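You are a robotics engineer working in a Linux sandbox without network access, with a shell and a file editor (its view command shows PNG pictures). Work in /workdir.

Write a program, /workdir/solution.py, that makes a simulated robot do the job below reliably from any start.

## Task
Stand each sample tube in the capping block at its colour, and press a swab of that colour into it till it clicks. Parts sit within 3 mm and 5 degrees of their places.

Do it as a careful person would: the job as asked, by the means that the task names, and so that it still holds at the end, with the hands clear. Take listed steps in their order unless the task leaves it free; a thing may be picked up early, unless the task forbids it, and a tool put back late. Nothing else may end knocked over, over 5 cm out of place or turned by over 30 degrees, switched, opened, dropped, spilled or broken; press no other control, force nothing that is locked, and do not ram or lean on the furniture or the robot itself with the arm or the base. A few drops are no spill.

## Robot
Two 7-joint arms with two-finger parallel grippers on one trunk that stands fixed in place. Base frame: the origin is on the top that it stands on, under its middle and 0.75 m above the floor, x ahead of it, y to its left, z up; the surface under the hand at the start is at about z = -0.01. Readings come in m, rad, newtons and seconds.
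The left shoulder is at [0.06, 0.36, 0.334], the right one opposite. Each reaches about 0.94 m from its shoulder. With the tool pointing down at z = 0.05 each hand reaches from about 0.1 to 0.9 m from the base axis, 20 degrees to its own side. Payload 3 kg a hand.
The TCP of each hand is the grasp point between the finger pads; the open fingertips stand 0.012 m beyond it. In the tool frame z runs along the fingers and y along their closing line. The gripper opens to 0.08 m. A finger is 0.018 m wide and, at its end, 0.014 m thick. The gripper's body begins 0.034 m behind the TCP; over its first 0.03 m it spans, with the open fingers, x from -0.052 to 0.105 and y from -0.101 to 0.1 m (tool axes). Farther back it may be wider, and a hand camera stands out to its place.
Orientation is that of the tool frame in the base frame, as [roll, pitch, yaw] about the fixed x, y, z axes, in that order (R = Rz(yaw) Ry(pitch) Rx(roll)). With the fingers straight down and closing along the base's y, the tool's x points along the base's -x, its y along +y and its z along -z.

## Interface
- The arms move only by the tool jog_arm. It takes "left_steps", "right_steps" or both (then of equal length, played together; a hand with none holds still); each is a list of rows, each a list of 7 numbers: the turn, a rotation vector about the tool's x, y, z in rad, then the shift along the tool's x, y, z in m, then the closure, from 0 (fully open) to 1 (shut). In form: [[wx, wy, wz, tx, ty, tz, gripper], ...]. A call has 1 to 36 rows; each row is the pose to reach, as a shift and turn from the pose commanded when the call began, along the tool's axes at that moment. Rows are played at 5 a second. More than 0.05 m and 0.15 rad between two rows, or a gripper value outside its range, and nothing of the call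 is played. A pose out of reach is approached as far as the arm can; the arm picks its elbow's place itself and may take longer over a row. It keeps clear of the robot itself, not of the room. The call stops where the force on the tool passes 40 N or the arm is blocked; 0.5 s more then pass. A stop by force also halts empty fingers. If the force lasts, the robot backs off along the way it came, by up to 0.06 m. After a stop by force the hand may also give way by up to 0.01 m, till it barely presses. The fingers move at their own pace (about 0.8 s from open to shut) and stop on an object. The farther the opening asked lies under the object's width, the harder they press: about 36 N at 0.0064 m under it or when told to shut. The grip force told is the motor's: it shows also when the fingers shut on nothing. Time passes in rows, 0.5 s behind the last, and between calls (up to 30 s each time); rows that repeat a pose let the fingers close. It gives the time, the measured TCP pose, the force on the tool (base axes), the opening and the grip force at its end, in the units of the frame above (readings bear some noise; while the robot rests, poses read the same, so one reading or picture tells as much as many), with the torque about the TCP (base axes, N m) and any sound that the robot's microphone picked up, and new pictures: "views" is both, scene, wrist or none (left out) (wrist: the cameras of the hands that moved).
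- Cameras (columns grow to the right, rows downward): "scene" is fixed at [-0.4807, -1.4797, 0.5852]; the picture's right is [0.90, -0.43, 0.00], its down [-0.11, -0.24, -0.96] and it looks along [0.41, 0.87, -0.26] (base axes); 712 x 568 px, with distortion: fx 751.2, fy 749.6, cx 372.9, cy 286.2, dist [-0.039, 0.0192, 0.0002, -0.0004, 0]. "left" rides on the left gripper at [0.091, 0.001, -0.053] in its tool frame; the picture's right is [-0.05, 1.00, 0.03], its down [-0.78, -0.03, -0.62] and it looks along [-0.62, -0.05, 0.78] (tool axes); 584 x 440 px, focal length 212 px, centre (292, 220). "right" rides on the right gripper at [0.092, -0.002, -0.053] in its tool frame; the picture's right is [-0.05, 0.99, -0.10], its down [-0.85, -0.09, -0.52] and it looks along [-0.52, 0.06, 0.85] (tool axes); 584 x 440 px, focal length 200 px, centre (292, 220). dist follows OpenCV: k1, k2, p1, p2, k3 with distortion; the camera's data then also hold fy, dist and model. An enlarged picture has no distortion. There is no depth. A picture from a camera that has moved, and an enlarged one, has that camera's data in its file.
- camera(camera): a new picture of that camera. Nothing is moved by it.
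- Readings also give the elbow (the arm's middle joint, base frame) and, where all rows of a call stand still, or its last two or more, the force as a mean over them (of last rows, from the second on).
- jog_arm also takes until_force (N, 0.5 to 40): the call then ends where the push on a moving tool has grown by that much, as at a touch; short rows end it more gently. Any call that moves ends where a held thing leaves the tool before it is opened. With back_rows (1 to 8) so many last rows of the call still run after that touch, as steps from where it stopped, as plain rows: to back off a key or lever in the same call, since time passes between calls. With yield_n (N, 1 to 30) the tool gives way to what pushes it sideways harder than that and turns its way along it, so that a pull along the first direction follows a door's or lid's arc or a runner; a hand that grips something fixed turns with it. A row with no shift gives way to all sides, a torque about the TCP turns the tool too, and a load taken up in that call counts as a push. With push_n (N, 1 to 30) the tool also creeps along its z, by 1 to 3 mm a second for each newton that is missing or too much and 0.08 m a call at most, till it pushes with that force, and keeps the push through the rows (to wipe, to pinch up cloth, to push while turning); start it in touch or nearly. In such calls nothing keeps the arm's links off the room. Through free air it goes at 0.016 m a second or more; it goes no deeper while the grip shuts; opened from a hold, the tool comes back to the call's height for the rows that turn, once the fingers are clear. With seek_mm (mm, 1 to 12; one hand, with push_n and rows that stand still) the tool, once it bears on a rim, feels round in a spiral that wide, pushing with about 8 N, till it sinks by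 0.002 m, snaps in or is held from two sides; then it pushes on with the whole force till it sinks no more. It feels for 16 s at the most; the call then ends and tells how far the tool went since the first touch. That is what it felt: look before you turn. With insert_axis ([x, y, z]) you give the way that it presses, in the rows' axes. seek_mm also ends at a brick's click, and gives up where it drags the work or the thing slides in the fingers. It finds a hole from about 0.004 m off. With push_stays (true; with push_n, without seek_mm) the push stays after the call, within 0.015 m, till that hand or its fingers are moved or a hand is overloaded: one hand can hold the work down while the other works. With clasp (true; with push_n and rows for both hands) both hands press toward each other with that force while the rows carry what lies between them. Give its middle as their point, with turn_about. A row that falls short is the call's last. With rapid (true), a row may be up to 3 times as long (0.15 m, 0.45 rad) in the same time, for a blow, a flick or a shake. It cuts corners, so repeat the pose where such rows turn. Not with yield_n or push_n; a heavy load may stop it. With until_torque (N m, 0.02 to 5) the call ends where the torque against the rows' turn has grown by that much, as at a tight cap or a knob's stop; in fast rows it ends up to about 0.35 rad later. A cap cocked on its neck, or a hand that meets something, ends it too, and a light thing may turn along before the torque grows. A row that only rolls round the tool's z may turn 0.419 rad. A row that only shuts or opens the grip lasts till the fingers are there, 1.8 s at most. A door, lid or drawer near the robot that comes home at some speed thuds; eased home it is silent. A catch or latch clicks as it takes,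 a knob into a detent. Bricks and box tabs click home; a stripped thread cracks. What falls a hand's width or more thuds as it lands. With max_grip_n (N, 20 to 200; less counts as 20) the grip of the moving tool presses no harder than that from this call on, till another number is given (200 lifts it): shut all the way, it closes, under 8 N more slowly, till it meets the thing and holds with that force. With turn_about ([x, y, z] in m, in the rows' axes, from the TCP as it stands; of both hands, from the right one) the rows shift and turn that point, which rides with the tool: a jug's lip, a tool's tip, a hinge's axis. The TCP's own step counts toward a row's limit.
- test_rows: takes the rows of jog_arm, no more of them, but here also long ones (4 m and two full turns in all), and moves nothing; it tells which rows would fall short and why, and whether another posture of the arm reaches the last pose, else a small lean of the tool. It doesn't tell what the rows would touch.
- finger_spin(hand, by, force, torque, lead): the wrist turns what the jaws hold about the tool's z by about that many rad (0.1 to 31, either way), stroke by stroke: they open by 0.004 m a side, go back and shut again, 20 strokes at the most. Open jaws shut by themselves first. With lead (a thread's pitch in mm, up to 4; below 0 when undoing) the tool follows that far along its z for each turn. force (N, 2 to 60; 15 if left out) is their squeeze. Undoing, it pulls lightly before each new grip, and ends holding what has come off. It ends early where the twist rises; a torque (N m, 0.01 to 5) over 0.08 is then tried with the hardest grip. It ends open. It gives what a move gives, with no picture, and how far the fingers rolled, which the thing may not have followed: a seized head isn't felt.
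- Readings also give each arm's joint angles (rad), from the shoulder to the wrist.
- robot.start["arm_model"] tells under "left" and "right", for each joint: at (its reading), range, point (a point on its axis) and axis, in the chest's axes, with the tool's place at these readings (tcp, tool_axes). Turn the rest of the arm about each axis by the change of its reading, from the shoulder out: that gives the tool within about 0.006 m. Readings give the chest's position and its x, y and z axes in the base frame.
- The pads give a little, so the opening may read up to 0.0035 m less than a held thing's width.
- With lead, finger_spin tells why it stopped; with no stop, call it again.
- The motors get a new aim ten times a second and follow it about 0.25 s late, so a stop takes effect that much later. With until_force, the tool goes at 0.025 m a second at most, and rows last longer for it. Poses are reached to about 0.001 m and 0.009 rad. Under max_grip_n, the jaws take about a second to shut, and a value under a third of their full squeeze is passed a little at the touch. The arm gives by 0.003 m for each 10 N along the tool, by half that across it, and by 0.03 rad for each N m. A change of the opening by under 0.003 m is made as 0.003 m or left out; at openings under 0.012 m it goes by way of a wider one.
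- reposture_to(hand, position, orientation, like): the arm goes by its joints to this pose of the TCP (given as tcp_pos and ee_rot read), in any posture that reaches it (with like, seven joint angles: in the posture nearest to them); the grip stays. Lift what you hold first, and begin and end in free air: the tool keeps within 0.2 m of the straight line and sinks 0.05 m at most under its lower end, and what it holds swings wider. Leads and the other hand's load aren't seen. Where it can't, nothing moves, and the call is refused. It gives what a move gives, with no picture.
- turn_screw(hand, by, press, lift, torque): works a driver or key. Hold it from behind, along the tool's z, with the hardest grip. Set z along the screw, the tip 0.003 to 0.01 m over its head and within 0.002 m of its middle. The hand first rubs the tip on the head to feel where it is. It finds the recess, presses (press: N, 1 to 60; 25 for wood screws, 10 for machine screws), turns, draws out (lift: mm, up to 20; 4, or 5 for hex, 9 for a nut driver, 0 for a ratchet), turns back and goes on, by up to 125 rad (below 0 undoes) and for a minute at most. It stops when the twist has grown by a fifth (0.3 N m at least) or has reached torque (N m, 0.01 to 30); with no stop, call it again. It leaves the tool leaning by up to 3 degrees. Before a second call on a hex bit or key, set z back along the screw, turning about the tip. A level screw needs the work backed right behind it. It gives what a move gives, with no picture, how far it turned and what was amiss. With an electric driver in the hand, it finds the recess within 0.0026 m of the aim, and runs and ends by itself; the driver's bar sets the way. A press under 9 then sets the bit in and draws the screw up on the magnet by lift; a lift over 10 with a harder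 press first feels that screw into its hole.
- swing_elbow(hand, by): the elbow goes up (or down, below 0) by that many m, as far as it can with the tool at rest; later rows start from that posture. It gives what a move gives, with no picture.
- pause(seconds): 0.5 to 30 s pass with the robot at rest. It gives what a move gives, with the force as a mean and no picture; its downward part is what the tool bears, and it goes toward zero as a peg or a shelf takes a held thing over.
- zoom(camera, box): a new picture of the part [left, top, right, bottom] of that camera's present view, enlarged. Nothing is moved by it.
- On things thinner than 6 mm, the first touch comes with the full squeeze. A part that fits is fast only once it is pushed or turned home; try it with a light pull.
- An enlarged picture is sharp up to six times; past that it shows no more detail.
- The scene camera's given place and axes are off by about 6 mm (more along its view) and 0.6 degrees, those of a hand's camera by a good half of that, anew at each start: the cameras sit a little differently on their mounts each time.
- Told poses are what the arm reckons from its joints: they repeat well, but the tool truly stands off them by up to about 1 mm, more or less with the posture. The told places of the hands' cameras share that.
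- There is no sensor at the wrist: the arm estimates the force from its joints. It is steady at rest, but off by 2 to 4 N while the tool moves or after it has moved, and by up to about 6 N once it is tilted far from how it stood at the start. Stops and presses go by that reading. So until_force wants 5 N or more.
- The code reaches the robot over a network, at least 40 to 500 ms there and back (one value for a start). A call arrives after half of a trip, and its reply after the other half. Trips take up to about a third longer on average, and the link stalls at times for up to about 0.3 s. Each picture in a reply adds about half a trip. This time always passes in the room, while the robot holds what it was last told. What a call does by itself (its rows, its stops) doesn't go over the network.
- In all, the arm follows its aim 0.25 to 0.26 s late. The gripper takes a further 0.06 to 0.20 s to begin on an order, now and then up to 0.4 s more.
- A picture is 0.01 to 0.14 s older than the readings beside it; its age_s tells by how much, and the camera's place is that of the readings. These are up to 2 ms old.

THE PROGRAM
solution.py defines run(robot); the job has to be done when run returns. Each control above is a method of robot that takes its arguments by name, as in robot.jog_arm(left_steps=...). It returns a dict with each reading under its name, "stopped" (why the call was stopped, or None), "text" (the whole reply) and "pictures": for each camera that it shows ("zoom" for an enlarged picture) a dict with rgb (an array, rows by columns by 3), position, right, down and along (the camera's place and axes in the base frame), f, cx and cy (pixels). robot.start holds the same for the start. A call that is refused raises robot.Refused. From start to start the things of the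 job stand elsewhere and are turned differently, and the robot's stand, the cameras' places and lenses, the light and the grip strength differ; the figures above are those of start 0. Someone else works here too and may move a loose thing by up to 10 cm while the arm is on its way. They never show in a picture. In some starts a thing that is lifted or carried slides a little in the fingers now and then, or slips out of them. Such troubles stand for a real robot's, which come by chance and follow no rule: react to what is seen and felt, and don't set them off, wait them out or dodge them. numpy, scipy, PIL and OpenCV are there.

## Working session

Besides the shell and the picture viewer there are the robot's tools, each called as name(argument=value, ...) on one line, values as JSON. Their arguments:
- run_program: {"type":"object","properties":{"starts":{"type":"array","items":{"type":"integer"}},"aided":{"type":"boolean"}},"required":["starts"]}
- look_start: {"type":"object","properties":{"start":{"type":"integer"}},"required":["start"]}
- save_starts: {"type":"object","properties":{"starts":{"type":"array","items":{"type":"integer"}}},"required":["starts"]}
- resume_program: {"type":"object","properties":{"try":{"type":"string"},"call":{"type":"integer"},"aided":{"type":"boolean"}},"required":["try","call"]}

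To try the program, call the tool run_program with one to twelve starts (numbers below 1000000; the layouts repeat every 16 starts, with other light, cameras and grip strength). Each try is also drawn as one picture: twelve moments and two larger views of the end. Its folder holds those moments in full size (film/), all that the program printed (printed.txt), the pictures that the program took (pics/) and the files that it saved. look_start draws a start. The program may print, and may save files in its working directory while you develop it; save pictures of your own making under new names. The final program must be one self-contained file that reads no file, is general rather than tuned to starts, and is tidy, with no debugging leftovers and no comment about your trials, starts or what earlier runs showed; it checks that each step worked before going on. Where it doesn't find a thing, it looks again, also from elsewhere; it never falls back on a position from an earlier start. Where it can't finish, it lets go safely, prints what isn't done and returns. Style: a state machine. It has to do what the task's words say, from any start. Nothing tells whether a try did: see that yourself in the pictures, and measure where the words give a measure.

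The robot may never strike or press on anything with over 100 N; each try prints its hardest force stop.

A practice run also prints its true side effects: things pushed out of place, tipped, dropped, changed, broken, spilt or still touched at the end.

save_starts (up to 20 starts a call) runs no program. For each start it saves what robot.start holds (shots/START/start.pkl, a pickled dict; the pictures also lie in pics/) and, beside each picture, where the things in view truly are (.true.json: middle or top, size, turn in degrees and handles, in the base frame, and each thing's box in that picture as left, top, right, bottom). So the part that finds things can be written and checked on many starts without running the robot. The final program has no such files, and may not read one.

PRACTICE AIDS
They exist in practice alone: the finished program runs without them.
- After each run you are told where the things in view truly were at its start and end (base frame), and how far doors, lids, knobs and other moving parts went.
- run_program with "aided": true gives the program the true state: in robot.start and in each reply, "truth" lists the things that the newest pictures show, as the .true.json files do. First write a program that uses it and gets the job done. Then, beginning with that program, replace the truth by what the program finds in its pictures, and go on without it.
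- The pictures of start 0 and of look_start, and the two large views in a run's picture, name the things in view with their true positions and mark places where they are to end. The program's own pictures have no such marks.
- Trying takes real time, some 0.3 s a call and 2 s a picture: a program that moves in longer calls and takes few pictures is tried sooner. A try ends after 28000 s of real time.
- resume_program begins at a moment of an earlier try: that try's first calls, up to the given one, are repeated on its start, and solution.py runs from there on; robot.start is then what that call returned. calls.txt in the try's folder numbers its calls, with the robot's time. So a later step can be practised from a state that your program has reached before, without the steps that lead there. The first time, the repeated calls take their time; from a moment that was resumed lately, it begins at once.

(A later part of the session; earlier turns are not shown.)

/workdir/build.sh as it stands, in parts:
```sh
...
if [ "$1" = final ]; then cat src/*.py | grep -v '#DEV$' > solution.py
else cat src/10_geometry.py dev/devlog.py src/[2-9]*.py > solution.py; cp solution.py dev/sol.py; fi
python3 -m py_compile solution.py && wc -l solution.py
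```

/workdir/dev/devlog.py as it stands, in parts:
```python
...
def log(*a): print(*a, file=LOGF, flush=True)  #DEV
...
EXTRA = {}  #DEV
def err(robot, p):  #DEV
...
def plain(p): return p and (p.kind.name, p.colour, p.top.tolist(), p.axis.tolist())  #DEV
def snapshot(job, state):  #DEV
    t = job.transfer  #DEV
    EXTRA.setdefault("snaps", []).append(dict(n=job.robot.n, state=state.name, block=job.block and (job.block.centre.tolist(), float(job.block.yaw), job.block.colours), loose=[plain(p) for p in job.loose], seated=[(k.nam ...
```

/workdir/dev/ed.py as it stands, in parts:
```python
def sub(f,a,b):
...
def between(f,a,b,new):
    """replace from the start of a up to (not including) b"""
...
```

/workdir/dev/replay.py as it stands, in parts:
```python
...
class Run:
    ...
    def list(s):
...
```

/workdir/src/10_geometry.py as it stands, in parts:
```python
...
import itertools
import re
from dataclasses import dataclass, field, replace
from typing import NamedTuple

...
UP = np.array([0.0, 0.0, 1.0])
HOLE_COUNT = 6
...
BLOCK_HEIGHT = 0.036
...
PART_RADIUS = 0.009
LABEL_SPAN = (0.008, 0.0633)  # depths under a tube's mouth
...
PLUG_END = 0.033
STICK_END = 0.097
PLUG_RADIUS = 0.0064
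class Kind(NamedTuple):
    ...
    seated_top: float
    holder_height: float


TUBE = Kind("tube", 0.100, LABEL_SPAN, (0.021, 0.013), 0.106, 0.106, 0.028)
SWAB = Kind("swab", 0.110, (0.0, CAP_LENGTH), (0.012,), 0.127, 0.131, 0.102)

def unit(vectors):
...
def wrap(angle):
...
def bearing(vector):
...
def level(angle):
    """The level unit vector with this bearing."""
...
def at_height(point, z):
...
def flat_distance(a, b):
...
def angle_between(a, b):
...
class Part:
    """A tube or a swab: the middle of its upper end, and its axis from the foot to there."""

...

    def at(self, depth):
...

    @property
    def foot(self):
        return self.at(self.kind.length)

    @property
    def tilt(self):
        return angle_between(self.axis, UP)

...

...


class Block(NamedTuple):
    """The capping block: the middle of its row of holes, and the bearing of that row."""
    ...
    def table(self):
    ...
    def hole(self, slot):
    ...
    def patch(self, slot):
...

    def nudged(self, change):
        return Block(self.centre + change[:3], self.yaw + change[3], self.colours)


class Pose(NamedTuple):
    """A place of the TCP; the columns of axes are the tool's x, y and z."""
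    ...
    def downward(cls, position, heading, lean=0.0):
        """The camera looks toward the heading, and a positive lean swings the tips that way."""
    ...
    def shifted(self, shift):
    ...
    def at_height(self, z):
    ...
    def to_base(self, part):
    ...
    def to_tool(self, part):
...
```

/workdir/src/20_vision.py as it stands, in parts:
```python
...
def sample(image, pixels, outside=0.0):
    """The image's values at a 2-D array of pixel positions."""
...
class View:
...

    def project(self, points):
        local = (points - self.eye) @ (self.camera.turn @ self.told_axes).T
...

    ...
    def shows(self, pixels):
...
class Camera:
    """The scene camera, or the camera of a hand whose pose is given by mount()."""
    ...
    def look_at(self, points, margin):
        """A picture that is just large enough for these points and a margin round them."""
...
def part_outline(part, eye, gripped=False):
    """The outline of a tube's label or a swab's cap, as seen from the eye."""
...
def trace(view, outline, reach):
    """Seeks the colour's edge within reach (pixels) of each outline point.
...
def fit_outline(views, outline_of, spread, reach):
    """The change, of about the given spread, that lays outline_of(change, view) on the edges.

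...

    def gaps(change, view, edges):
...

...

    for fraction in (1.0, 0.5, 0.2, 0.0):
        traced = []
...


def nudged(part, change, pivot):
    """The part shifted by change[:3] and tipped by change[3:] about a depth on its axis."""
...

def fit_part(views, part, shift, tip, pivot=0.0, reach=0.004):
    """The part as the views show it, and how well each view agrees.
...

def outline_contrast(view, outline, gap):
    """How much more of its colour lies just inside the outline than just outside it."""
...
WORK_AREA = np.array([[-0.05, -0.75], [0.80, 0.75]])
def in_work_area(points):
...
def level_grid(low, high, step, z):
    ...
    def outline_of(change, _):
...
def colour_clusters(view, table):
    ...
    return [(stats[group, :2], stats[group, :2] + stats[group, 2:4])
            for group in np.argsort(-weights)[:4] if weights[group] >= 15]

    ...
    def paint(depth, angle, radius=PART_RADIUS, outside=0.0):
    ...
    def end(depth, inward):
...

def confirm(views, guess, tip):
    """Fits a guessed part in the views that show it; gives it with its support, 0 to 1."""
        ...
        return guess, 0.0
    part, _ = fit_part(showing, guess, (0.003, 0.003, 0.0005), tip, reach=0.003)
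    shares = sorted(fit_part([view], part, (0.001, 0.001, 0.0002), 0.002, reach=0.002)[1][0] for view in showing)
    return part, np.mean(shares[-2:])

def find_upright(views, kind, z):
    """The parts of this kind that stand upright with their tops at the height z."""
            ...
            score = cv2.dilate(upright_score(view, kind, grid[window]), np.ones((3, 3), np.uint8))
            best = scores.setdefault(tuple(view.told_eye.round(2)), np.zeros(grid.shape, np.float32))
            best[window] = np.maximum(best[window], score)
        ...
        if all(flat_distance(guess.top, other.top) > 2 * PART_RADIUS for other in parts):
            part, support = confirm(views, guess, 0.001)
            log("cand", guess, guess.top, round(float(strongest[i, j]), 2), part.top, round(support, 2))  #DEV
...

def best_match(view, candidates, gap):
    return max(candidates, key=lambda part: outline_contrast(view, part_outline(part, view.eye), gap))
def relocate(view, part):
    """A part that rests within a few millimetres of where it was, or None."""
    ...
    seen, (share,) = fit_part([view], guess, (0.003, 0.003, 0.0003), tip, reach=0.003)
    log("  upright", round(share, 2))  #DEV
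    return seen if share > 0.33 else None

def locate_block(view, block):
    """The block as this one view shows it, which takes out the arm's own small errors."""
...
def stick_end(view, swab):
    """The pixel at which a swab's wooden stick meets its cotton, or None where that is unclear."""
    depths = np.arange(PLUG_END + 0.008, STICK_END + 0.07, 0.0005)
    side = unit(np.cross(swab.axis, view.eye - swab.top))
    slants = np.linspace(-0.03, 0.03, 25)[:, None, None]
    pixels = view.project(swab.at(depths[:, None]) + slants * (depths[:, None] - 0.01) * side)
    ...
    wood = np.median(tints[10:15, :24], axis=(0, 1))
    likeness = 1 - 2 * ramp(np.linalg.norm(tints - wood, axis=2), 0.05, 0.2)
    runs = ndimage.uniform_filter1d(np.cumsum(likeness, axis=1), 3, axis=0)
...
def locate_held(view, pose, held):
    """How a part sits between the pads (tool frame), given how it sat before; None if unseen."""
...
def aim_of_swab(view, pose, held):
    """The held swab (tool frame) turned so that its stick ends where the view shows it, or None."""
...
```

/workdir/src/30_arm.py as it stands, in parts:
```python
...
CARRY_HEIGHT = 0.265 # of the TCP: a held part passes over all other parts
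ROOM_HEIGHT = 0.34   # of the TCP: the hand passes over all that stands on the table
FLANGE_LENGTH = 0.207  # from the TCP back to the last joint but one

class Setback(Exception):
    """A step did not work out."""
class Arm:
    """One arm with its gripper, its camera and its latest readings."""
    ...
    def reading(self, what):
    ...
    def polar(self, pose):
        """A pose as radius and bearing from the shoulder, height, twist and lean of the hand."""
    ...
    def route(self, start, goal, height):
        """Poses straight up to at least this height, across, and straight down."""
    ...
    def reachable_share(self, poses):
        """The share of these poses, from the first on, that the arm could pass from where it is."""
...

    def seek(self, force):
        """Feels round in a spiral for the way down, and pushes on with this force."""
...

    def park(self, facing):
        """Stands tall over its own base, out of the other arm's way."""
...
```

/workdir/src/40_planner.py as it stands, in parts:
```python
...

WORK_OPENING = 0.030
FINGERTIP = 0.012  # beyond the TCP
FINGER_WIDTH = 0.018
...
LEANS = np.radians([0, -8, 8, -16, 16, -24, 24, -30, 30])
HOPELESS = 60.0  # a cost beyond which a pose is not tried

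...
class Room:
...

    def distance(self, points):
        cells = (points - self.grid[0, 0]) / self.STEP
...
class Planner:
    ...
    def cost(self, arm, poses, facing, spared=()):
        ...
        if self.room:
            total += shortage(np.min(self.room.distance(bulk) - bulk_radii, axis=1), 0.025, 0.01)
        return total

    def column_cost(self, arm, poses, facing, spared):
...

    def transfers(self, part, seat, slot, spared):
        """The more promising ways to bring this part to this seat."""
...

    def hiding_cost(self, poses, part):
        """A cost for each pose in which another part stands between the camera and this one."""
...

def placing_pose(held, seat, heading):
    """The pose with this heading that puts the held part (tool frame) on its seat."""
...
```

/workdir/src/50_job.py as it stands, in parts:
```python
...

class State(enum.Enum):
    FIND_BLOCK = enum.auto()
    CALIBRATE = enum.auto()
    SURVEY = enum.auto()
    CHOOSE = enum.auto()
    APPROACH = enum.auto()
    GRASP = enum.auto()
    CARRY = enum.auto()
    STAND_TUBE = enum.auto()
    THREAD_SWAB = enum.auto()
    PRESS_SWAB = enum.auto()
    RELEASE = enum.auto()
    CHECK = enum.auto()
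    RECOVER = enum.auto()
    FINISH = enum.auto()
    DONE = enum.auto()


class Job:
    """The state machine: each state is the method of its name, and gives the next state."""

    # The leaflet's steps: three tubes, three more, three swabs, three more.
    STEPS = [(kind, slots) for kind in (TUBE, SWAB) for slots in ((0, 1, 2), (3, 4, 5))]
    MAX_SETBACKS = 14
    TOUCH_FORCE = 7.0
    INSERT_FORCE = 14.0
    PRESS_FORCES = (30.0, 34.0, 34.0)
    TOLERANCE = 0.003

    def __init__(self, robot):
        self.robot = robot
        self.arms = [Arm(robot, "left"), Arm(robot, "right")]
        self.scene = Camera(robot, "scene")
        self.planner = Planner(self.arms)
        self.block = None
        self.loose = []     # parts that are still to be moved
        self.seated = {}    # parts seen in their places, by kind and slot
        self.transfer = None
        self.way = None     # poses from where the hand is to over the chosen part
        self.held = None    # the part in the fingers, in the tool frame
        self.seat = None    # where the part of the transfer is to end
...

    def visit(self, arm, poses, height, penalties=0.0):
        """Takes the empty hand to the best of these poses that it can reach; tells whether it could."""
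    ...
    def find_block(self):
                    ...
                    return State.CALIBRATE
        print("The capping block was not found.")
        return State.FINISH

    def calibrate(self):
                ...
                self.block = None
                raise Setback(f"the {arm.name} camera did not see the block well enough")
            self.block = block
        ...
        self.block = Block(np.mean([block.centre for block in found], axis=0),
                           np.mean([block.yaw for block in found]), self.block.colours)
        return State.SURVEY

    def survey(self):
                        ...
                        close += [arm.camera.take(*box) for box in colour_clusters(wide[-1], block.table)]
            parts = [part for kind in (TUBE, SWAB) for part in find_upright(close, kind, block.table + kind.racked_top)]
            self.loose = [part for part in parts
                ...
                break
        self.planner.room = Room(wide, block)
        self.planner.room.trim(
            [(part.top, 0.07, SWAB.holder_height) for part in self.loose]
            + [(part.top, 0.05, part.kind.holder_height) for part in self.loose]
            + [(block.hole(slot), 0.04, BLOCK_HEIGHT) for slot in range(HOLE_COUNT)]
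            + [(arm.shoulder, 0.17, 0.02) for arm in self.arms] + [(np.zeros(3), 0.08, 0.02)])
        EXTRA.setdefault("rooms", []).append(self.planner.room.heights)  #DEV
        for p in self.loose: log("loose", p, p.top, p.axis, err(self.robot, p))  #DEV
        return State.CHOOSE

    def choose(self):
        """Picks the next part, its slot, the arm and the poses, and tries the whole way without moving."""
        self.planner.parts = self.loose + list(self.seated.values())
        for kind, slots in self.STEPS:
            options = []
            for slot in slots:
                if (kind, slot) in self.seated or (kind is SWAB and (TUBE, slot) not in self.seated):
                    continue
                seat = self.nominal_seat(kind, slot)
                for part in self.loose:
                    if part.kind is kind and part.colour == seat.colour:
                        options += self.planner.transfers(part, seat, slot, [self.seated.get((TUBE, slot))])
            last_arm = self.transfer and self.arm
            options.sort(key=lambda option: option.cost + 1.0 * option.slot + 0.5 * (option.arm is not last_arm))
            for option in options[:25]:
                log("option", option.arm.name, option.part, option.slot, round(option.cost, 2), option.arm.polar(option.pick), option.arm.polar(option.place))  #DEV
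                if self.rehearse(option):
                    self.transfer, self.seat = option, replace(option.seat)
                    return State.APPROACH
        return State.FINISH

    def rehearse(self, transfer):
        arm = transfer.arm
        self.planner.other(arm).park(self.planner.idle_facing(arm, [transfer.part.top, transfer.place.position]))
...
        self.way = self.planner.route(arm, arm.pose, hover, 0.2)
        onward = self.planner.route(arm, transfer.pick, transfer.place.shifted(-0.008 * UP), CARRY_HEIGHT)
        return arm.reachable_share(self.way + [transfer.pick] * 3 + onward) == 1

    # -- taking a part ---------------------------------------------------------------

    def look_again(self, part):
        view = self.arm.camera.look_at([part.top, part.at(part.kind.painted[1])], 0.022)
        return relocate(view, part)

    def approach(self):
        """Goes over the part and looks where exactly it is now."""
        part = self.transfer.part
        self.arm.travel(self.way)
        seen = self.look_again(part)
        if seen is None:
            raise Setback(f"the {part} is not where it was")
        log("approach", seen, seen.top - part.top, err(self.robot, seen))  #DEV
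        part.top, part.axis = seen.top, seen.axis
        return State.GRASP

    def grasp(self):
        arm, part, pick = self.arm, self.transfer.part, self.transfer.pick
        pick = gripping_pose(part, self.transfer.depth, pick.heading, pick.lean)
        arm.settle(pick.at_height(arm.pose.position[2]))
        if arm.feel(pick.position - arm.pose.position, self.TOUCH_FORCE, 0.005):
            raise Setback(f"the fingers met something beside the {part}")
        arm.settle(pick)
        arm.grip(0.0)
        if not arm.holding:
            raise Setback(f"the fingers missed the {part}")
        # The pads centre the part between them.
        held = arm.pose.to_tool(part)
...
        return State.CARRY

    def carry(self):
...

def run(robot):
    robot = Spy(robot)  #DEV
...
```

```bash
cd /workdir && python3 - <<'E'
import sys; sys.path.insert(0,'dev')
from ed import *
# ---------------- vision
between('20_vision.py','    for fraction in (1.0, 0.5, 0.2, 0.0):','\n\ndef nudged','''    scales = [view.scale(outline_of(change, view)[:, :3].mean(axis=0)) for view in views]
    for fraction in (1.0, 0.5, 0.2, 0.0):
        traced = []
        for view, scale in zip(views, scales):
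            pixels = np.clip(max(fraction * reach, 0.0007) * scale, 2.5, 40)
            traced.append((view, trace(view, outline_of(change, view), pixels), pixels / 5))
        change = least_squares(misfit, change, x_scale=spread, args=(traced,), max_nfev=12).x
    return change, [np.sum(abs(gaps(change, view, edges)) < max(1.2, 0.0005 * scale)) / len(edges[2])
                    for (view, edges, _), scale in zip(traced, scales)]
''')
sub('20_vision.py','''    depths = np.arange(PLUG_END + 0.008, STICK_END + 0.07, 0.0005)
    side = unit(np.cross(swab.axis, view.eye - swab.top))
''','''    side = np.cross(swab.axis, view.eye - swab.top)
    height, distance, side = (view.eye - swab.top) @ swab.axis, np.linalg.norm(side), unit(side)
    hidden = (PLUG_END + height) * distance / max(distance - PLUG_RADIUS, 1e-3) - height
    if hidden > STICK_END - 0.03:
        return None
    depths = np.arange(hidden + 0.003, STICK_END + 0.07, 0.0005)
''')
sub('20_vision.py','axis=2), 0.05, 0.2)','axis=2), 0.045, 0.1)')
sub('20_vision.py','for group in np.argsort(-weights)[:4] if weights[group] >= 15]','for group in np.argsort(-weights)[:6] if weights[group] >= 12]')
between('20_vision.py','def confirm(','def find_upright','''def clearest(views, part):
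    """The three views that show the part best."""
    showing = [view for view in views if view.shows(view.project(part.top))]
    return sorted(showing, key=lambda view: -outline_contrast(view, part_outline(part, view.eye), 0.002))[:3]


def confirm(views, guess, height=0.0005, tip=0.001):
    """Fits a guessed part in the views that show it; gives it with its support, 0 to 1."""
    showing = clearest(views, guess)
    if len(showing) < 2:
        return guess, 0.0
    part, _ = fit_part(showing, guess, (0.003, 0.003, height), tip)
    shares = sorted(fit_part([view], part, (0.001, 0.001, 0.0002), 0.002, reach=0.002)[1][0] for view in showing)
    return part, np.mean(shares[-2:])


''')
between('20_vision.py','def nudged(part','def outline_contrast','''def fit_part(views, part, shift, tip, reach=0.003):
    """The part as the views show it, and how well each view agrees.

    It is expected to have shifted by about shift (x, y, z) and tipped by about tip.
    """
    def nudged(change):
        axis = unit(part.axis + change[3:] - part.axis * (change[3:] @ part.axis))
        return replace(part, top=part.top + change[:3], axis=axis)

    change, shares = fit_outline(views, lambda change, view: part_outline(nudged(change), view.eye),
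                                 [*shift, tip, tip, tip], reach)
    return nudged(change), shares


''')
sub('20_vision.py','confirm(views, guess, 0.001)','confirm(views, guess)')
sub('20_vision.py','tip, reach=0.003)\n    log("  upright"','tip)\n    log("  upright"')
sub('20_vision.py','scores.setdefault(tuple(view.told_eye.round(2)),','scores.setdefault(view.station,')
sub('20_vision.py','''    def project(self, points):''','''    @property
    def station(self):
        """The same for all views taken from one place."""
        return tuple(self.told_eye.round(2))

    def project(self, points):''')
sub('20_vision.py','def best_match','''def unexplained(view, colour, block, known):
    """The blobs of this colour, filled in, that belong neither to the block nor to a known part."""
    mask = (view.paint[..., colour] > 0.4).astype(np.uint8)
    shapes = [(block.patch(slot) - 0.006 * block.along, block.patch(slot) + 0.006 * block.along)
              for slot in range(HOLE_COUNT) if block.colours[slot] == colour]
    shapes += [tuple(map(part.at, part.kind.painted)) for part in known if part.colour == colour]
    for ends in shapes:
        pixels = view.project(np.array(ends))
        if view.shows(pixels).any():
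            cv2.line(mask, *pixels.round().astype(int).tolist(), 0, int(0.025 * view.scale(ends[0])) + 1)
    for contour in cv2.findContours(mask, cv2.RETR_EXTERNAL, cv2.CHAIN_APPROX_SIMPLE)[0]:
        cv2.fillConvexPoly(mask, cv2.convexHull(contour), 1)
    return cv2.GaussianBlur(mask.astype(np.float32), (0, 0), view.focal / 250)


def summed_over_stations(views, values):
    best = {}
    for view, value in zip(views, values):
        best[view.station] = np.maximum(best.get(view.station, 0.0), value)
    return np.sum(np.square(list(best.values())), axis=0)


def cylinder_score(view, mask, middles, axes, length):
    """How well a coloured cylinder with each of these middles and axes fills a blob of the mask."""
    sights = unit(view.eye - middles)
    sides = unit(np.cross(axes, sights))
    lengthwise = np.cross(sights, sides)
    bulge = PART_RADIUS * abs(np.sum(axes * sights, axis=1, keepdims=True))

    def rim(gap):
        flanks = [middles + along * length * axes + sign * (PART_RADIUS + gap) * sides
                  for along in (-0.4, 0.0, 0.4) for sign in (1, -1)]
        ends = [middles + sign * (length / 2 * axes + (bulge + gap) * lengthwise) for sign in (1, -1)]
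        return sample(mask, view.project(np.array(flanks + 2 * ends))).mean(axis=0)

    return rim(-0.003) - rim(0.003)


def tail_contrast(view, part):
    """How much the part's uncoloured end stands out from what lies beside it."""
    depths = np.linspace(part.kind.painted[1] + 0.016, part.kind.length - 0.004, 12)[:, None]
    side = unit(np.cross(part.axis, view.eye - part.top))
    offsets = np.linspace(-0.014, 0.014, 29)[:, None, None]
    levels = np.log(sample(view.rgb, view.project(part.at(depths) + offsets * side)) + 8)
    contrast = np.min([np.linalg.norm(levels[6:-6] - levels[edge], axis=2) for edge in (0, -1)], axis=0)
    return np.median(contrast.max(axis=0))


def find_stray(views, kind, colour, block, known):
    """A part of this kind and colour that lies or leans anywhere, or None."""
    masks = [unexplained(view, colour, block, known) for view in views]
    grids = np.array([level_grid(*WORK_AREA, 0.005, block.table + z) for z in np.arange(PART_RADIUS, 0.14, 0.007)])
    votes = ndimage.uniform_filter(np.array([
        summed_over_stations(views, [sample(mask, view.project(grid)) for view, mask in zip(views, masks)])
        for grid in grids]), 3)
    length = kind.painted[1] - kind.painted[0]
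    random = np.random.default_rng(0)
    for _ in range(5):
        middle, axis = grids[np.unravel_index(votes.argmax(), votes.shape)], np.zeros(3)
        log("  peak", middle, round(float(votes.max()), 2))  #DEV
        votes[np.linalg.norm(grids - middle, axis=-1) < 0.035] = 0
        for spread in (1.0, 0.6, 0.3, 0.15, 0.08):
            middles = middle + random.normal(0, 0.008 * spread, (6000, 3))
            axes = unit(axis + random.normal(0, 0.7 * spread, (6000, 3)))
            best = summed_over_stations(views, [cylinder_score(view, mask, middles, axes, length)
                                                for view, mask in zip(views, masks)]).argmax()
            middle, axis = middles[best], axes[best]
        guesses = [Part(kind, colour, middle + np.mean(kind.painted) * way, way) for way in (axis, -axis)]
        fits = [confirm(views, guess, 0.003, 0.1) for guess in guesses]
        showing = clearest(views, guesses[0])
        fits = [(part, support, sum(tail_contrast(view, part) for view in showing))
                for part, support in fits if part.foot[2] > block.table - 0.015]
        for f in fits: log("  stray", f[0], f[0].top, f[0].axis, np.round(f[1:], 2))  #DEV
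        if any(support > 0.5 for _, support, _ in fits):
            return max(fits, key=lambda fit: fit[1] * fit[2])[0]
    return None


def best_match''')

# ---------------- arm
sub('30_arm.py','''    def seek(self, force):''','''    def press(self, force):
        """Presses straight down bit by bit, up to this force or just past a click, and eases off."""
        start, unloaded = self.pose.position, self.reading("force")[2]
        commanded = start
        for _ in range(15):
            home = self.clicked
            step = (start - self.pose.position) * [0.4, 0.4, 0.0] - 0.0015 * UP
            commanded = commanded + step
            stopped = self.jog([self.pose.shifted(step)])["stopped"]
            if stopped:
                return
            if home or self.reading("force")[2] - unloaded > force:
                break
        self.jog([self.pose.shifted(self.pose.position - commanded)])

    def seek(self, force):''')

# ---------------- planner
sub('40_planner.py','''HOPELESS = 60.0''','''FALLEN_LEANS = np.radians(np.arange(-46, 20, 8))
PLACING_LEANS = np.radians([-34, 62])  # from and to
HOPELESS = 60.0''')
sub('40_planner.py','''            total += shortage(np.min(self.room.distance(bulk) - bulk_radii, axis=1), 0.025, 0.01)
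''','''            total += shortage(np.min(self.room.distance(bulk) - bulk_radii, axis=1), 0.025, 0.01)
            total += HOPELESS * (np.min(bulk[..., 2] - bulk_radii, axis=1) < self.room.block.table + 0.005)
''')
between('40_planner.py','    def transfers(self','    def hiding_cost','''    def places(self, arm, held, part, seat, facing):
        """Poses that put the part, held like this (tool frame), on its seat, and their costs."""
        headings = [bearing(seat.axis), bearing(-seat.axis)] if seat.fallen else HEADINGS
        poses = [placing_pose(held, seat, heading) for heading in headings]
        leans = np.array([pose.lean for pose in poses])
        spared = [part] + [other for other in self.parts if flat_distance(other.top, seat.top) < PART_RADIUS]
        return poses, (self.column_cost(arm, poses, facing, spared) + self.hiding_cost(poses, seat)
                       + HOPELESS * (leans != np.clip(leans, *PLACING_LEANS)))

    def transfers(self, part, seat, slot):
        """The more promising ways to bring this part to this seat."""
        leans = FALLEN_LEANS if part.fallen else LEANS
        groups = [[bearing(part.axis)], [bearing(-part.axis)]] if part.fallen else [HEADINGS]
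        found = []
        for arm, depth, lean, headings in itertools.product(self.arms, part.kind.grip_depths, leans, groups):
            facing = self.idle_facing(arm, [part.top, seat.top])
            picks = [gripping_pose(part, depth, heading, lean) for heading in headings]
            pick_costs = self.column_cost(arm, picks, facing, [part]) + self.hiding_cost(picks, part)
            if pick_costs.min() > HOPELESS:
                continue
            places, place_costs = self.places(arm, picks[0].to_tool(part), part, seat, facing)
            before, after = (np.array([arm.polar(pose)[3] for pose in poses]) for poses in (picks, places))
            costs = (pick_costs[:, None] + place_costs + 0.1 * abs(before[:, None] - after) + 0.02 * abs(before[:, None])
                     + (lean / 0.3) ** 2 * (not part.fallen) + 1.5 * (depth != part.kind.grip_depths[0]))
            for _ in range(3):
                i, j = np.unravel_index(costs.argmin(), costs.shape)
                found.append(Transfer(costs[i, j], arm, part, seat, slot, depth, picks[i], places[j]))
                costs += 1.0 * (abs(before - before[i]) < 0.45)[:, None] + 1.0 * (abs(after - after[j]) < 0.45)
                costs[i, j] = HOPELESS
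        return [transfer for transfer in found if transfer.cost < HOPELESS]

    def resting_places(self, part):
        """Ways for the part to lie on the free table so that it is easy to stand it up."""
        lying = [replace(part, top=spot + PART_RADIUS * UP + part.kind.length / 2 * level(heading), axis=level(heading))
                 for spot in self.room.free_spots(0.08) for heading in HEADINGS[::4]]
        picks = [gripping_pose(each, part.kind.grip_depths[0], bearing(each.axis), FALLEN_LEANS[0]) for each in lying]
        far = np.array([flat_distance(each.top, part.top) for each in lying])
        return [lying[index] for arm in self.arms if lying
                for index in np.argsort(self.column_cost(arm, picks, self.other(arm).first_bearing, [part]) + 3 * far)[:3]]

''')
sub('40_planner.py','''    def distance(self, points):''','''    def free_spots(self, radius):
        """Points of the table behind the block, with nothing within this radius."""
        clear = self.STEP * ndimage.distance_transform_edt(self.heights == 0) > radius
        behind = (self.grid - self.block.centre) @ self.block.across > 0
        return self.grid[::4, ::4][(clear & behind & in_work_area(self.grid))[::4, ::4]]

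    def distance(self, points):''')

# ---------------- job
between('50_job.py','class State(','    def visit(','''class State(enum.Enum):
    FIND_BLOCK = enum.auto()
    CALIBRATE = enum.auto()
    SURVEY = enum.auto()
    CHOOSE = enum.auto()
    APPROACH = enum.auto()
    GRASP = enum.auto()
    CARRY = enum.auto()
    STAND_TUBE = enum.auto()
    THREAD_SWAB = enum.auto()
    PRESS_SWAB = enum.auto()
    PRESS_CAP = enum.auto()
    SET_DOWN = enum.auto()
    RELEASE = enum.auto()
    CHECK = enum.auto()
    INSPECT = enum.auto()
    RECOVER = enum.auto()
    FINISH = enum.auto()
    DONE = enum.auto()


class Job:
    """The state machine: each state is the method of its name, and gives the next state."""

    # The leaflet's steps: three tubes, three more, three swabs, three more.
    STEPS = [(kind, slots) for kind in (TUBE, SWAB) for slots in ((0, 1, 2), (3, 4, 5))]
    MAX_SETBACKS = 16
    TOUCH_FORCE = 7.0
    INSERT_FORCE = 14.0
    PRESS_FORCE = 31.0
    TOLERANCE = 0.003

    def __init__(self, robot):
        self.robot = robot
        self.arms = [Arm(robot, "left"), Arm(robot, "right")]
        self.scene = Camera(robot, "scene")
        self.planner = Planner(self.arms)
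        self.block = None
        self.calibrated = False
        self.loose = []     # parts that are still to be moved
        self.seated = {}    # parts seen in their places, by kind and slot
        self.racked = {TUBE: [], SWAB: []}  # where the tops of parts have been seen in their holders
        self.transfer = None
        self.way = None     # poses from where the hand is to over the chosen part
        self.held = None    # the part in the fingers, in the tool frame
        self.retries = 0    # with the part in the fingers
        self.setbacks = 0
        self.surveyed = False  # since the last part was moved

    def run(self):
        state = State.FIND_BLOCK
        state = restore(self, state)  #DEV
        while state is not State.DONE:
            log("STATE", state.name, round(time.process_time(), 1)); self.robot._state = state.name; snapshot(self, state)  #DEV
            try:
                state = getattr(self, state.name.lower())()
            except (Setback, self.robot.Refused) as trouble:
                print(f"{state.name}: {trouble}")
                log("SETBACK", state.name, trouble)  #DEV
                self.setbacks += 1
                state = State.FINISH if state is State.RECOVER and self.exhausted else State.RECOVER

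    @property
    def arm(self):
        return self.transfer.arm

    @property
    def exhausted(self):
        return self.setbacks > self.MAX_SETBACKS

    def seat(self, kind, slot):
        return Part(kind, self.block.colours[slot], at_height(self.block.hole(slot), self.block.table + kind.seated_top))

    def undone(self):
        return [(kind, slot) for kind, slots in self.STEPS for slot in slots if (kind, slot) not in self.seated]

''')
sub('50_job.py','''                self.block = None
                raise Setback(f"the {arm.name} camera''','''                raise Setback(f"the {arm.name} camera''')
sub('50_job.py','''self.block.colours)
        return State.SURVEY''','''self.block.colours)
        self.calibrated = True
        return State.SURVEY''')
between('50_job.py','            parts = [part for kind in (TUBE, SWAB)','        self.planner.room = Room','''            if self.take_stock(close):
                break
''')
between('50_job.py','        self.planner.room.trim(','    def rehearse','''        self.planner.room.trim(
            [(top, radius, height) for kind, tops in self.racked.items() for top in tops
             for radius, height in ((0.07, SWAB.holder_height), (0.05, kind.holder_height))]
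            + [(block.hole(slot), 0.04, BLOCK_HEIGHT) for slot in range(HOLE_COUNT)]
            + [(arm.shoulder, 0.17, 0.02) for arm in self.arms] + [(np.zeros(3), 0.08, 0.02)])
        self.surveyed = True
        EXTRA.setdefault("rooms", []).append(self.planner.room.heights)  #DEV
        for p in self.loose: log("loose", p, p.top, p.axis, err(self.robot, p))  #DEV
        return State.CHOOSE

    def take_stock(self, views):
        """Works out from the views where each part is; tells whether all are accounted for."""
        for slot in range(HOLE_COUNT):
            for kind in (SWAB, TUBE):
                if (kind, slot) in self.seated and confirm(views, self.seated[kind, slot])[1] > 0.3:
                    break
                self.seated.pop((kind, slot), None)
        self.loose = []
        for kind in (TUBE, SWAB):
            tops = []
            for part in find_upright(views, kind, self.block.table + kind.racked_top):
                slot = self.block.slot_at(part.top)
                if slot is None:
                    tops.append(part.top)
                    self.loose.append(part)
                elif kind is TUBE and part.colour == self.block.colours[slot]:
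                    self.seated.setdefault((TUBE, slot), part)
            if not all(any(flat_distance(top, old) < 0.006 for old in self.racked[kind]) for top in tops):
                self.racked[kind] = tops
        missing = Counter((kind, self.block.colours[slot]) for kind, slot in self.undone())
        missing -= Counter((part.kind, part.colour) for part in self.loose)
        for kind, colour in missing.elements():
            stray = find_stray(views, kind, colour, self.block, self.loose + list(self.seated.values()))
            if stray is None:
                return False
            self.loose.append(stray)
        return True

    # -- choosing --------------------------------------------------------------------

    def choose(self):
        """Picks the next part, its slot, the arm and the poses, and tries the whole way without moving."""
        self.planner.parts = self.loose + list(self.seated.values())
        last_arm = self.transfer and self.arm
        for kind, slots in self.STEPS:
            options = [option for slot in slots for option in self.options(kind, slot)]
            options.sort(key=lambda option: option.cost + 0.5 * (option.arm is not last_arm))
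            for option in options[:40]:
                log("option", option.arm.name, option.part, option.slot, round(option.cost, 2), option.arm.polar(option.pick), option.arm.polar(option.place))  #DEV
                if self.rehearse(option):
                    self.transfer = option
                    self.setbacks += option.slot is None
                    return State.APPROACH
        if not self.undone():
            return State.INSPECT
        return State.FINISH if self.surveyed else State.SURVEY

    def options(self, kind, slot):
        """Transfers that fill this slot, or that bring a fallen part nearer to filling it."""
        if (kind, slot) in self.seated or (kind is SWAB and (TUBE, slot) not in self.seated):
            return
        seat = self.seat(kind, slot)
        for part in self.loose:
            if part.kind is not kind or part.colour != seat.colour or self.taken(seat.top, part):
                continue
            goals = [(seat, slot, 0.0)]
            if part.fallen and not self.exhausted:
                goals += [(rest, None, 12.0 if rest.fallen else 6.0) for rest in self.rests(part)]
            for goal, goal_slot, detour in goals:
                for transfer in self.planner.transfers(part, goal, goal_slot):
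                    yield transfer._replace(cost=transfer.cost + detour + slot)

    def taken(self, place, part):
        return any(flat_distance(other.top, place) < 0.015 for other in self.loose if other is not part)

    def rests(self, part):
        """Where a part can be left for the time being: in its holder, or else on the table."""
        vacant = [replace(part, top=top, axis=UP) for top in self.racked[part.kind] if not self.taken(top, part)]
        return vacant + self.planner.resting_places(part)

''')
between('50_job.py','    def rehearse','def run(robot)','''    def rehearse(self, transfer):
        arm = transfer.arm
        self.planner.other(arm).park(self.planner.idle_facing(arm, [transfer.part.top, transfer.seat.top]))
        hover = transfer.pick.shifted((transfer.depth + 0.025) * UP)
        self.way = self.planner.route(arm, arm.pose, hover, 0.2)
        return arm.reachable_share(self.way + [transfer.pick] * 3 + self.onward(transfer, transfer.pick)) == 1

    def onward(self, transfer, start):
        """The way to the transfer's place, and as far past it as the arm gives under the push."""
        return self.planner.route(transfer.arm, start, transfer.place.shifted(-0.011 * UP), CARRY_HEIGHT)

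    # -- taking a part ---------------------------------------------------------------

    def look_again(self, part):
        view = self.arm.camera.look_at([part.top, part.at(part.kind.painted[1])], 0.022)
        return relocate(view, part)

    def approach(self):
        """Goes over the part and looks where exactly it is now."""
        part = self.transfer.part
        self.arm.travel(self.way)
        seen = self.look_again(part)
        if seen is None:
            raise Setback(f"the {part} is not where it was")
        log("approach", seen, seen.top - part.top, err(self.robot, seen))  #DEV
        part.top, part.axis = seen.top, seen.axis
        return State.GRASP

    def grasp(self):
        arm, part, pick = self.arm, self.transfer.part, self.transfer.pick
        pick = gripping_pose(part, self.transfer.depth, pick.heading, pick.lean)
        arm.settle(pick.at_height(arm.pose.position[2]))
        arm.feel(pick.position - arm.pose.position, self.TOUCH_FORCE, 0.005)
        if arm.pose.position[2] > pick.position[2] + self.TOLERANCE:
            raise Setback(f"the fingers met something beside the {part}")
        arm.settle(pick.at_height(arm.pose.position[2]))
        arm.grip(0.0)
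        if not arm.holding:
            raise Setback(f"the fingers missed the {part}")
        # The pads centre the part between them.
        held = arm.pose.to_tool(part)
        self.held = replace(held, top=held.top * [1, 0, 1], axis=unit(held.axis * [1, 0, 1]))
        self.retries, self.surveyed, arm.clicked = 0, False, False
        return State.CARRY

    def carry(self):
        arm = self.arm
        if arm.pose.position[2] < 0.2:
            arm.follow([arm.pose.shifted(rise * UP) for rise in np.linspace(0.004, 0.028, 7)])
        above = self.transfer.place.at_height(CARRY_HEIGHT if self.held.kind is SWAB else 0.19)
        maybe_drop(self, above)  #DEV
        arm.travel(self.planner.route(arm, arm.pose, above, CARRY_HEIGHT))
        if self.transfer.slot is None:
            return State.SET_DOWN
        return State.STAND_TUBE if self.held.kind is TUBE else State.THREAD_SWAB

    def look_at_held(self, also=(), stick=False):
        """Sees how the part sits in the fingers now; gives the view, which also shows these points."""
        arm = self.arm
        if not arm.holding:
            raise Setback(f"the {self.held} slipped out")
        part = arm.pose.to_base(self.held)
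        lowest = part.at((part.kind.length if stick else part.kind.painted[1]) + 0.03)
        view = arm.camera.look_at([part.top, lowest, *also], 0.018)
        seen = locate_held(view, arm.pose, self.held)
        if seen is None:
            raise Setback(f"the {part} is not to be seen in the fingers")
        if stick:
            seen = aim_of_swab(view, arm.pose, seen) or seen
        log("held", seen.top * 1e3, seen.axis, "change", (seen.top - self.held.top) * 1e3, round(np.degrees(angle_between(seen.axis, self.held.axis)), 2), err(self.robot, arm.pose.to_base(seen)))  #DEV
        self.held = seen
        return view

    # -- putting it in ---------------------------------------------------------------

    @property
    def rise(self):
        """How high the held part is over its seat."""
        return self.arm.pose.to_base(self.held).top[2] - self.transfer.seat.top[2]

    def line_up(self, target):
        """Brings the held part's top over this point, with the part turned as it is to sit."""
        pose, seat = self.arm.pose, self.transfer.seat
        goal = placing_pose(self.held, seat, pose.heading).shifted(at_height(target - seat.top, self.rise))
        if abs(goal.lean - pose.lean) > 0.12:
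            raise Setback(f"the {self.held} has turned in the fingers")
        self.arm.settle(goal)

    def lower(self):
        """Lowers the held part until its widest stretch is about to enter."""
        entry = self.held.kind.engagement + 0.007
        if self.arm.feel((entry - self.rise) * UP, self.TOUCH_FORCE, 0.005):
            self.look_at_held()
            if self.rise > entry:
                raise Setback(f"the {self.held} met something on its way down")

    def push_home(self):
        """Feels the held part down on to its seat, seeking the way where it catches on an edge."""
        for attempt in range(3):
            if attempt == 2:
                self.arm.seek(self.INSERT_FORCE)
            self.arm.feel(-(self.rise + 0.009) * UP, self.INSERT_FORCE, 0.002)
            if not self.arm.holding or abs(self.rise) > self.TOLERANCE:
                self.look_at_held()
            log("push", round(self.rise * 1e3, 1))  #DEV
            if abs(self.rise) <= self.TOLERANCE:
                return
        raise Setback(f"the {self.held} did not come down on its seat")

    def stand_tube(self):
        self.line_up_with_hole()
        self.lower()
        self.line_up_with_hole()
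        self.push_home()
        return State.RELEASE

    def line_up_with_hole(self):
        slot = self.transfer.slot
        view = self.look_at_held([self.block.hole(slot), self.block.patch(slot)])
        self.line_up(locate_block(view, self.block).hole(slot))

    def set_down(self):
        self.look_at_held(stick=self.held.kind is SWAB)
        self.line_up(self.transfer.seat.top)
        self.lower()
        self.push_home()
        return State.RELEASE

    def thread_swab(self):
        """Lowers the stick into the tube, and lines the plug up with the mouth."""
        tube = self.seated[TUBE, self.transfer.slot]
        self.look_at_held(stick=True)
        self.line_up(tube.top)
        self.lower()
        seen = relocate(self.look_at_held([tube.at(LABEL_SPAN[1])]), tube)
        if seen is None:
            raise Setback(f"the {tube} is not to be seen in the block")
        log("tube", seen.top - tube.top, seen.axis, err(self.robot, seen))  #DEV
        self.line_up(seen.top)
        return State.PRESS_SWAB

    def press_swab(self):
        """Presses the swab in, no harder than the grip bears without sliding."""
        arm = self.arm
        for attempt in range(3):
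            if attempt == 2:
                arm.seek(self.INSERT_FORCE)
            arm.feel(-(self.rise + 0.002) * UP, 10.0, 0.0015)
            if not arm.clicked and (self.rise > SWAB.engagement - 0.003 or not arm.holding):
                self.look_at_held()
            log("plug", round(self.rise * 1e3, 1), arm.clicked)  #DEV
            if arm.clicked or self.rise < SWAB.engagement - 0.003:
                arm.press(min(0.7 * arm.reading("finger_force"), self.PRESS_FORCE))
                log("pressed", round(self.rise * 1e3, 1), arm.clicked)  #DEV
                return State.RELEASE
        raise Setback(f"the plug of the {self.held} did not enter the tube")

    def release(self):
        arm, seat = self.arm, self.transfer.seat
        if flat_distance(arm.pose.to_base(self.held).top, seat.top) > 0.002:
            self.line_up(seat.top)
        arm.grip(WORK_OPENING)
        self.held = None
        arm.shift((seat.top[2] + 0.03 - arm.pose.position[2]) * UP)
        unclicked = seat.kind is SWAB and self.transfer.slot is not None and not arm.clicked
        return State.PRESS_CAP if unclicked else State.CHECK

    def press_cap(self):
        """Presses a stiff swab home with the tips of the shut fingers."""
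        arm, seat, before = self.arm, self.transfer.seat, self.arm.pose
        poses = [pressing_pose(seat.top + 0.018 * UP, heading, lean) for heading in HEADINGS for lean in LEANS]
        penalties = np.array([(pose.lean / 0.3) ** 2 + 0.1 * abs(wrap(pose.heading - before.heading)) for pose in poses])
        if not self.visit(arm, poses, before.position[2], penalties):
            raise Setback(f"the cap of the {seat} is out of reach")
        over = arm.pose
        arm.grip(0.0)
        arm.feel(-0.02 * UP, self.TOUCH_FORCE, 0.0015)
        arm.press(self.PRESS_FORCE)
        log("cap", round((arm.pose.position[2] - over.position[2] + 0.018) * 1e3, 1), arm.clicked)  #DEV
        arm.settle(over)
        arm.grip(WORK_OPENING)
        if not arm.clicked:
            raise Setback(f"the {seat} did not click")
        return State.CHECK

    def check(self):
        """Looks whether the part stays in its place by itself."""
        seat, slot = self.transfer.seat, self.transfer.slot
        seen = self.look_again(seat)
        if seen: log("check", seen.top - seat.top, seen.axis, err(self.robot, seen))  #DEV
        if slot is not None and self.arm.clicked:
            self.seated[seat.kind, slot] = seat
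        if seen is None or flat_distance(seen.top, seat.top) > 1.5 * self.TOLERANCE:
            raise Setback(f"the {seat} is not in its place")
        self.loose.remove(self.transfer.part)
        if slot is None:
            self.loose.append(seen)
        else:
            self.seated[seat.kind, slot] = seen
        return State.CHOOSE

    # -- ending ----------------------------------------------------------------------

    def inspect(self):
        """Takes a last look at the whole row of caps."""
        if self.surveyed:
            return State.FINISH
        arm, block = self.arm, self.block
        poses = [Pose.downward(at_height(block.hole(slot), CARRY_HEIGHT), heading)
                 for slot in (2, 3) for heading in HEADINGS]
        penalties = np.array([abs(level(pose.heading) @ block.along) for pose in poses])
        caps = [self.seat(SWAB, slot) for slot in range(HOLE_COUNT)]
        if self.visit(arm, poses, CARRY_HEIGHT, penalties) and all(self.look_again(cap) for cap in caps):
            return State.FINISH
        return State.SURVEY

    def recover(self):
        """Tries anew with what the hand holds, or else puts that away, or else looks round again."""
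        if not self.calibrated:
            return State.FINISH if self.setbacks > 2 else State.FIND_BLOCK
        if self.held and self.arm.holding and not self.arm.clicked and self.retries < 5:
            self.retries += 1
            goals = [(rest, None) for rest in self.rests(self.transfer.part)]
            if self.retries < 3 and not self.exhausted:
                goals.insert(0, (self.transfer.seat, self.transfer.slot))
            if any(self.redirect(*goal) for goal in goals):
                return State.CARRY
        self.held = None
        for arm in self.arms:
            arm.let_go(self.block.table)
        return State.FINISH if self.exhausted else State.SURVEY

    def redirect(self, seat, slot):
        """Seeks another pose that puts the held part on this seat; tells whether there is one."""
        arm = self.arm
        poses, costs = self.planner.places(arm, self.held, self.transfer.part, seat, self.planner.other(arm).facing)
        costs += [0.5 * abs(abs(wrap(pose.heading - arm.pose.heading)) - 0.6) for pose in poses]
        for index in np.argsort(costs)[:8]:
            transfer = self.transfer._replace(seat=seat, slot=slot, place=poses[index])
            if costs[index] < HOPELESS / 2 and arm.reachable_share(self.onward(transfer, arm.pose)) == 1:
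                self.transfer = transfer
                return True
        return False

    def finish(self):
        for arm in self.arms:
            try:
                arm.park(arm.first_bearing)
            except (Setback, self.robot.Refused) as trouble:
                print(f"The {arm.name} arm is not parked: {trouble}")
        if not self.calibrated:
            print("Not done: the capping block was not found, and nothing was moved.")
        elif self.undone():
            print("Not done:", ", ".join(f"{self.seat(kind, slot)} in hole {slot + 1}" for kind, slot in self.undone()))
        else:
            print("Done: all tubes stand at their colours, and all swabs have clicked.")
        return State.DONE


''')
sub('50_job.py','''        print("The capping block was not found.")
''','')
sub('10_geometry.py','''    holder_height: float
''','''    holder_height: float
    engagement: float     # how deep its widest stretch goes into its seat
''')
sub('10_geometry.py','0.106, 0.106, 0.028)','0.106, 0.106, 0.028, 0.030)')
sub('10_geometry.py','0.127, 0.131, 0.102)','0.127, 0.131, 0.102, 0.008)')
sub('10_geometry.py','''import re
''','''import re
from collections import Counter
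''')
sub('10_geometry.py','''    def nudged(self, change):''','''    def slot_at(self, place):
        return next((slot for slot in range(HOLE_COUNT) if flat_distance(place, self.hole(slot)) < 0.015), None)

    def nudged(self, change):''')
sub('40_planner.py','''WORK_OPENING = 0.030
''','')
sub('30_arm.py','''FLANGE_LENGTH = 0.207''','''WORK_OPENING = 0.030
FLANGE_LENGTH = 0.207''')
sub('30_arm.py','''    def park(self, facing):''','''    def let_go(self, table):
        """Lowers what it still holds until that touches, opens, and rises clear of the parts."""
        if self.holding:
            self.feel((table + 0.015 - self.pose.position[2]) * UP, 6.0, 0.005)
        if self.opening == 0:
            self.grip(WORK_OPENING)
        if self.pose.position[2] < 0.17:
            self.shift((0.18 - self.pose.position[2]) * UP)

    def park(self, facing):''')
sub('40_planner.py','''def placing_pose''','''def pressing_pose(point, heading, lean):
    """The pose in which the lowest edge of the shut fingertips is at this point."""
    pose = Pose.downward(point, heading, lean)
    return pose.shifted(-pose.axes @ (np.sign(lean) * FINGER_WIDTH / 2, 0.0, FINGERTIP))


def placing_pose''')
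s=open('dev/devlog.py').read()
s=s.replace('loose=[plain(p) for p in job.loose],','loose=[plain(p) for p in job.loose], racked={k.name: [t.tolist() for t in v] for k, v in job.racked.items()}, nroom=len(EXTRA.get("rooms", [])),')
s+='''RESUME = None  #DEV
DROPS = {}  #DEV
def restore(job, state):  #DEV
    if not RESUME: return state  #DEV
    import base64, zlib  #DEV
    d = pickle.loads(zlib.decompress(base64.b64decode(RESUME))); K = dict(tube=TUBE, swab=SWAB)  #DEV
    un = lambda p: p and Part(K[p[0]], p[1], np.array(p[2]), np.array(p[3]))  #DEV
    job.block = Block(np.array(d["block"][0]), *d["block"][1:]); job.calibrated = True; job.loose = [un(p) for p in d["loose"]]; job.seated = {(K[k], s): un(p) for k, s, p in d["seated"]}; job.held = un(d["held"])  #DEV
    job.racked = {K[k]: [np.array(t) for t in v] for k, v in d["racked"].items()}; job.planner.parts = job.loose + list(job.seated.values())  #DEV
    for a in job.arms: t, s, a.first_bearing, a.opening = d["arms"][a.name]; a.camera.turn, a.camera.shift = np.array(t), np.array(s); EXTRA[a.name] = (a.camera.turn, a.camera.shift, tuple(job.block))  #DEV
    if d["room"] is not None: job.planner.room = Room([], job.block); job.planner.room.heights = np.array(d["room"]); job.planner.room.trim([]); EXTRA["rooms"] = [job.planner.room.heights]  #DEV
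    t = d["transfer"]  #DEV
    if t: job.transfer = Transfer(0, job.arms[t[0] == "right"], next((p for p in job.loose if plain(p) == t[1]), un(t[1])), un(t[2]), t[3], t[4], Pose(*map(np.array, t[5])), Pose(*map(np.array, t[6])))  #DEV
    return State[d["state"]]  #DEV
def maybe_drop(job, above):  #DEV
    job.carries = getattr(job, "carries", 0) + 1  #DEV
    if job.carries in DROPS:  #DEV
        way = job.planner.route(job.arm, job.arm.pose, above, CARRY_HEIGHT); job.arm.travel(way[:int(len(way) * DROPS[job.carries])]); job.arm.grip(WORK_OPENING); raise Setback("test drop")  #DEV
'''
open('dev/devlog.py','w').write(s)
E
cat > dev/resume.py <<'E'
"""resume.py RUN CALL [STATE]: builds solution.py that goes on from the snapshot at that call"""
import sys,pickle,base64,zlib,subprocess
subprocess.run(['/workdir/build.sh','dev'])
L=pickle.load(open(f'/workdir/runs/{sys.argv[1]}/log.pkl','rb')); ex=L['extra']
d=dict([s for s in ex['snaps'] if s['n']<=int(sys.argv[2])][-1]); d['room']=ex['rooms'][d['nroom']-1].tolist() if d['nroom'] else None
if len(sys.argv)>3: d['state']=sys.argv[3]
print('call',d['n'],d['state'])
s=open('/workdir/solution.py').read().replace('RESUME = None','RESUME = '+repr(base64.b64encode(zlib.compress(pickle.dumps(d)))))
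open('/workdir/solution.py','w').write(s)
E
cat > dev/stats.py <<'E'
import sys,re,glob,numpy as np
np.set_printoptions(precision=1,suppress=True,linewidth=200)
def vec(s): return np.array(s.split(),float)
for d in sorted(glob.glob(f'/workdir/runs/{sys.argv[1]}*')):
    T=open(d+'/log.txt').read(); print('==',d.split('/')[-1],'surveys',T.count('STATE SURVEY'),'options',T.count('\noption'),'maxcost',max([float(x) for x in re.findall(r'^option \w+ \w+ \w+ \w+ ([\d.]+).*\n(?:  [#d].*\n)*STATE APPROACH',T,re.M)] or [0]),end=' ')
    for tag in ('loose','approach','held','tube','check'):
        e=[vec(m[1]) for m in re.finditer(rf'^{tag} .*ERR \[(.*?)\]',T,re.M)]
        if e: print(tag,abs(np.array(e)).max(0),end=' ')
    for tag in ('held share','upright','stick'): print('min',tag,sorted(float(m[1]) for m in re.finditer(rf'^ *{tag} ([-\d.]+)',T,re.M))[:2],end=' ')
    print()
    print('  ',' '.join(m[1][:2]+m[2]+(m[3] or '  ')[1].replace(' ','') for m in re.finditer(r'^(push|plug|pressed|cap) ([-\d.]+)( \w+)?',T,re.M)))
    for m in re.finditer(r'^held \[(.*?)\] \[(.*?)\] change \[(.*?)\] ([\d.]+)(.*)|^SETBACK.*|^.*leant on.*?N',T,re.M):
        n=re.findall(r'# (\d+)',T[:m.end()])[-1:]
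        if not m[1]: print('  ',n,m[0][-150:])
        elif np.linalg.norm(vec(m[3]))>2.5 or float(m[4])>1.5: print('  ',n,'slide',vec(m[3]),m[4],m[5])
E
./build.sh dev; python3 dev/t_held.py 011_start7 012 014_start8 | cut -c1-400
```

```text
1779 solution.py
011_start7 dz -1.7 tip -0.9 (1.0; 0.96; 0.99 15 0.0794) | dz -0.8 (1.0)
012_start0 
012_start14 dz 0.0 tip -2.6 (1.0; 1.0; 0.99 13 0.0782) | dz 0.3 (0.96) | dz -0.5 tip -0.8 (1.0; 0.96; 0.99 14 0.077) | dz -0.5 (1.0)
012_start3 dz -0.0 tip -2.6 (0.87; 0.83; 1.0 16 0.0803) | dz -1.3 (1.0) | dz 0.2 tip -2.1 (1.0; 0.78; 1.0 17 0.0808)
012_start4 dz 0.6 tip -2.7 (0.87; 0.83; 1.0 18 0.0819) | dz -0.1 (0.96) | dz 0.9 tip -1.7 (0.83; 0.7; 1.0 15 0.0825)
012_start6 dz 0.1 tip -2.9 (0.7; 0.61; 0.99 13 0.0837) | dz -0.4 (0.7) | dz -0.9 tip -3.2 (0.96; 0.74; 0.99 13 0.0807) | dz -0.5 (1.0) | dz -0.8 tip -3.1 (1.0; 0.83; 1.0 12 0.0807) | dz 0.1 (1.0) | dz -0.2 tip -2.0 (0.91; 0.78; 1.0 11 0.0817) | dz -0.7 (0.91) | dz -0.7 tip -1.9 (1.0; 0.91; 1.0 12 0.0799)
012_start9 
014_start8 dz 1.3 (0.91) | dz 0.8 (0.83) | dz -0.3 (0.87) | dz 0.2 (0.91) | dz 1.2 (0.78) | dz 0.2 (0.74) | dz 0.7 (0.83)
0 bad
```

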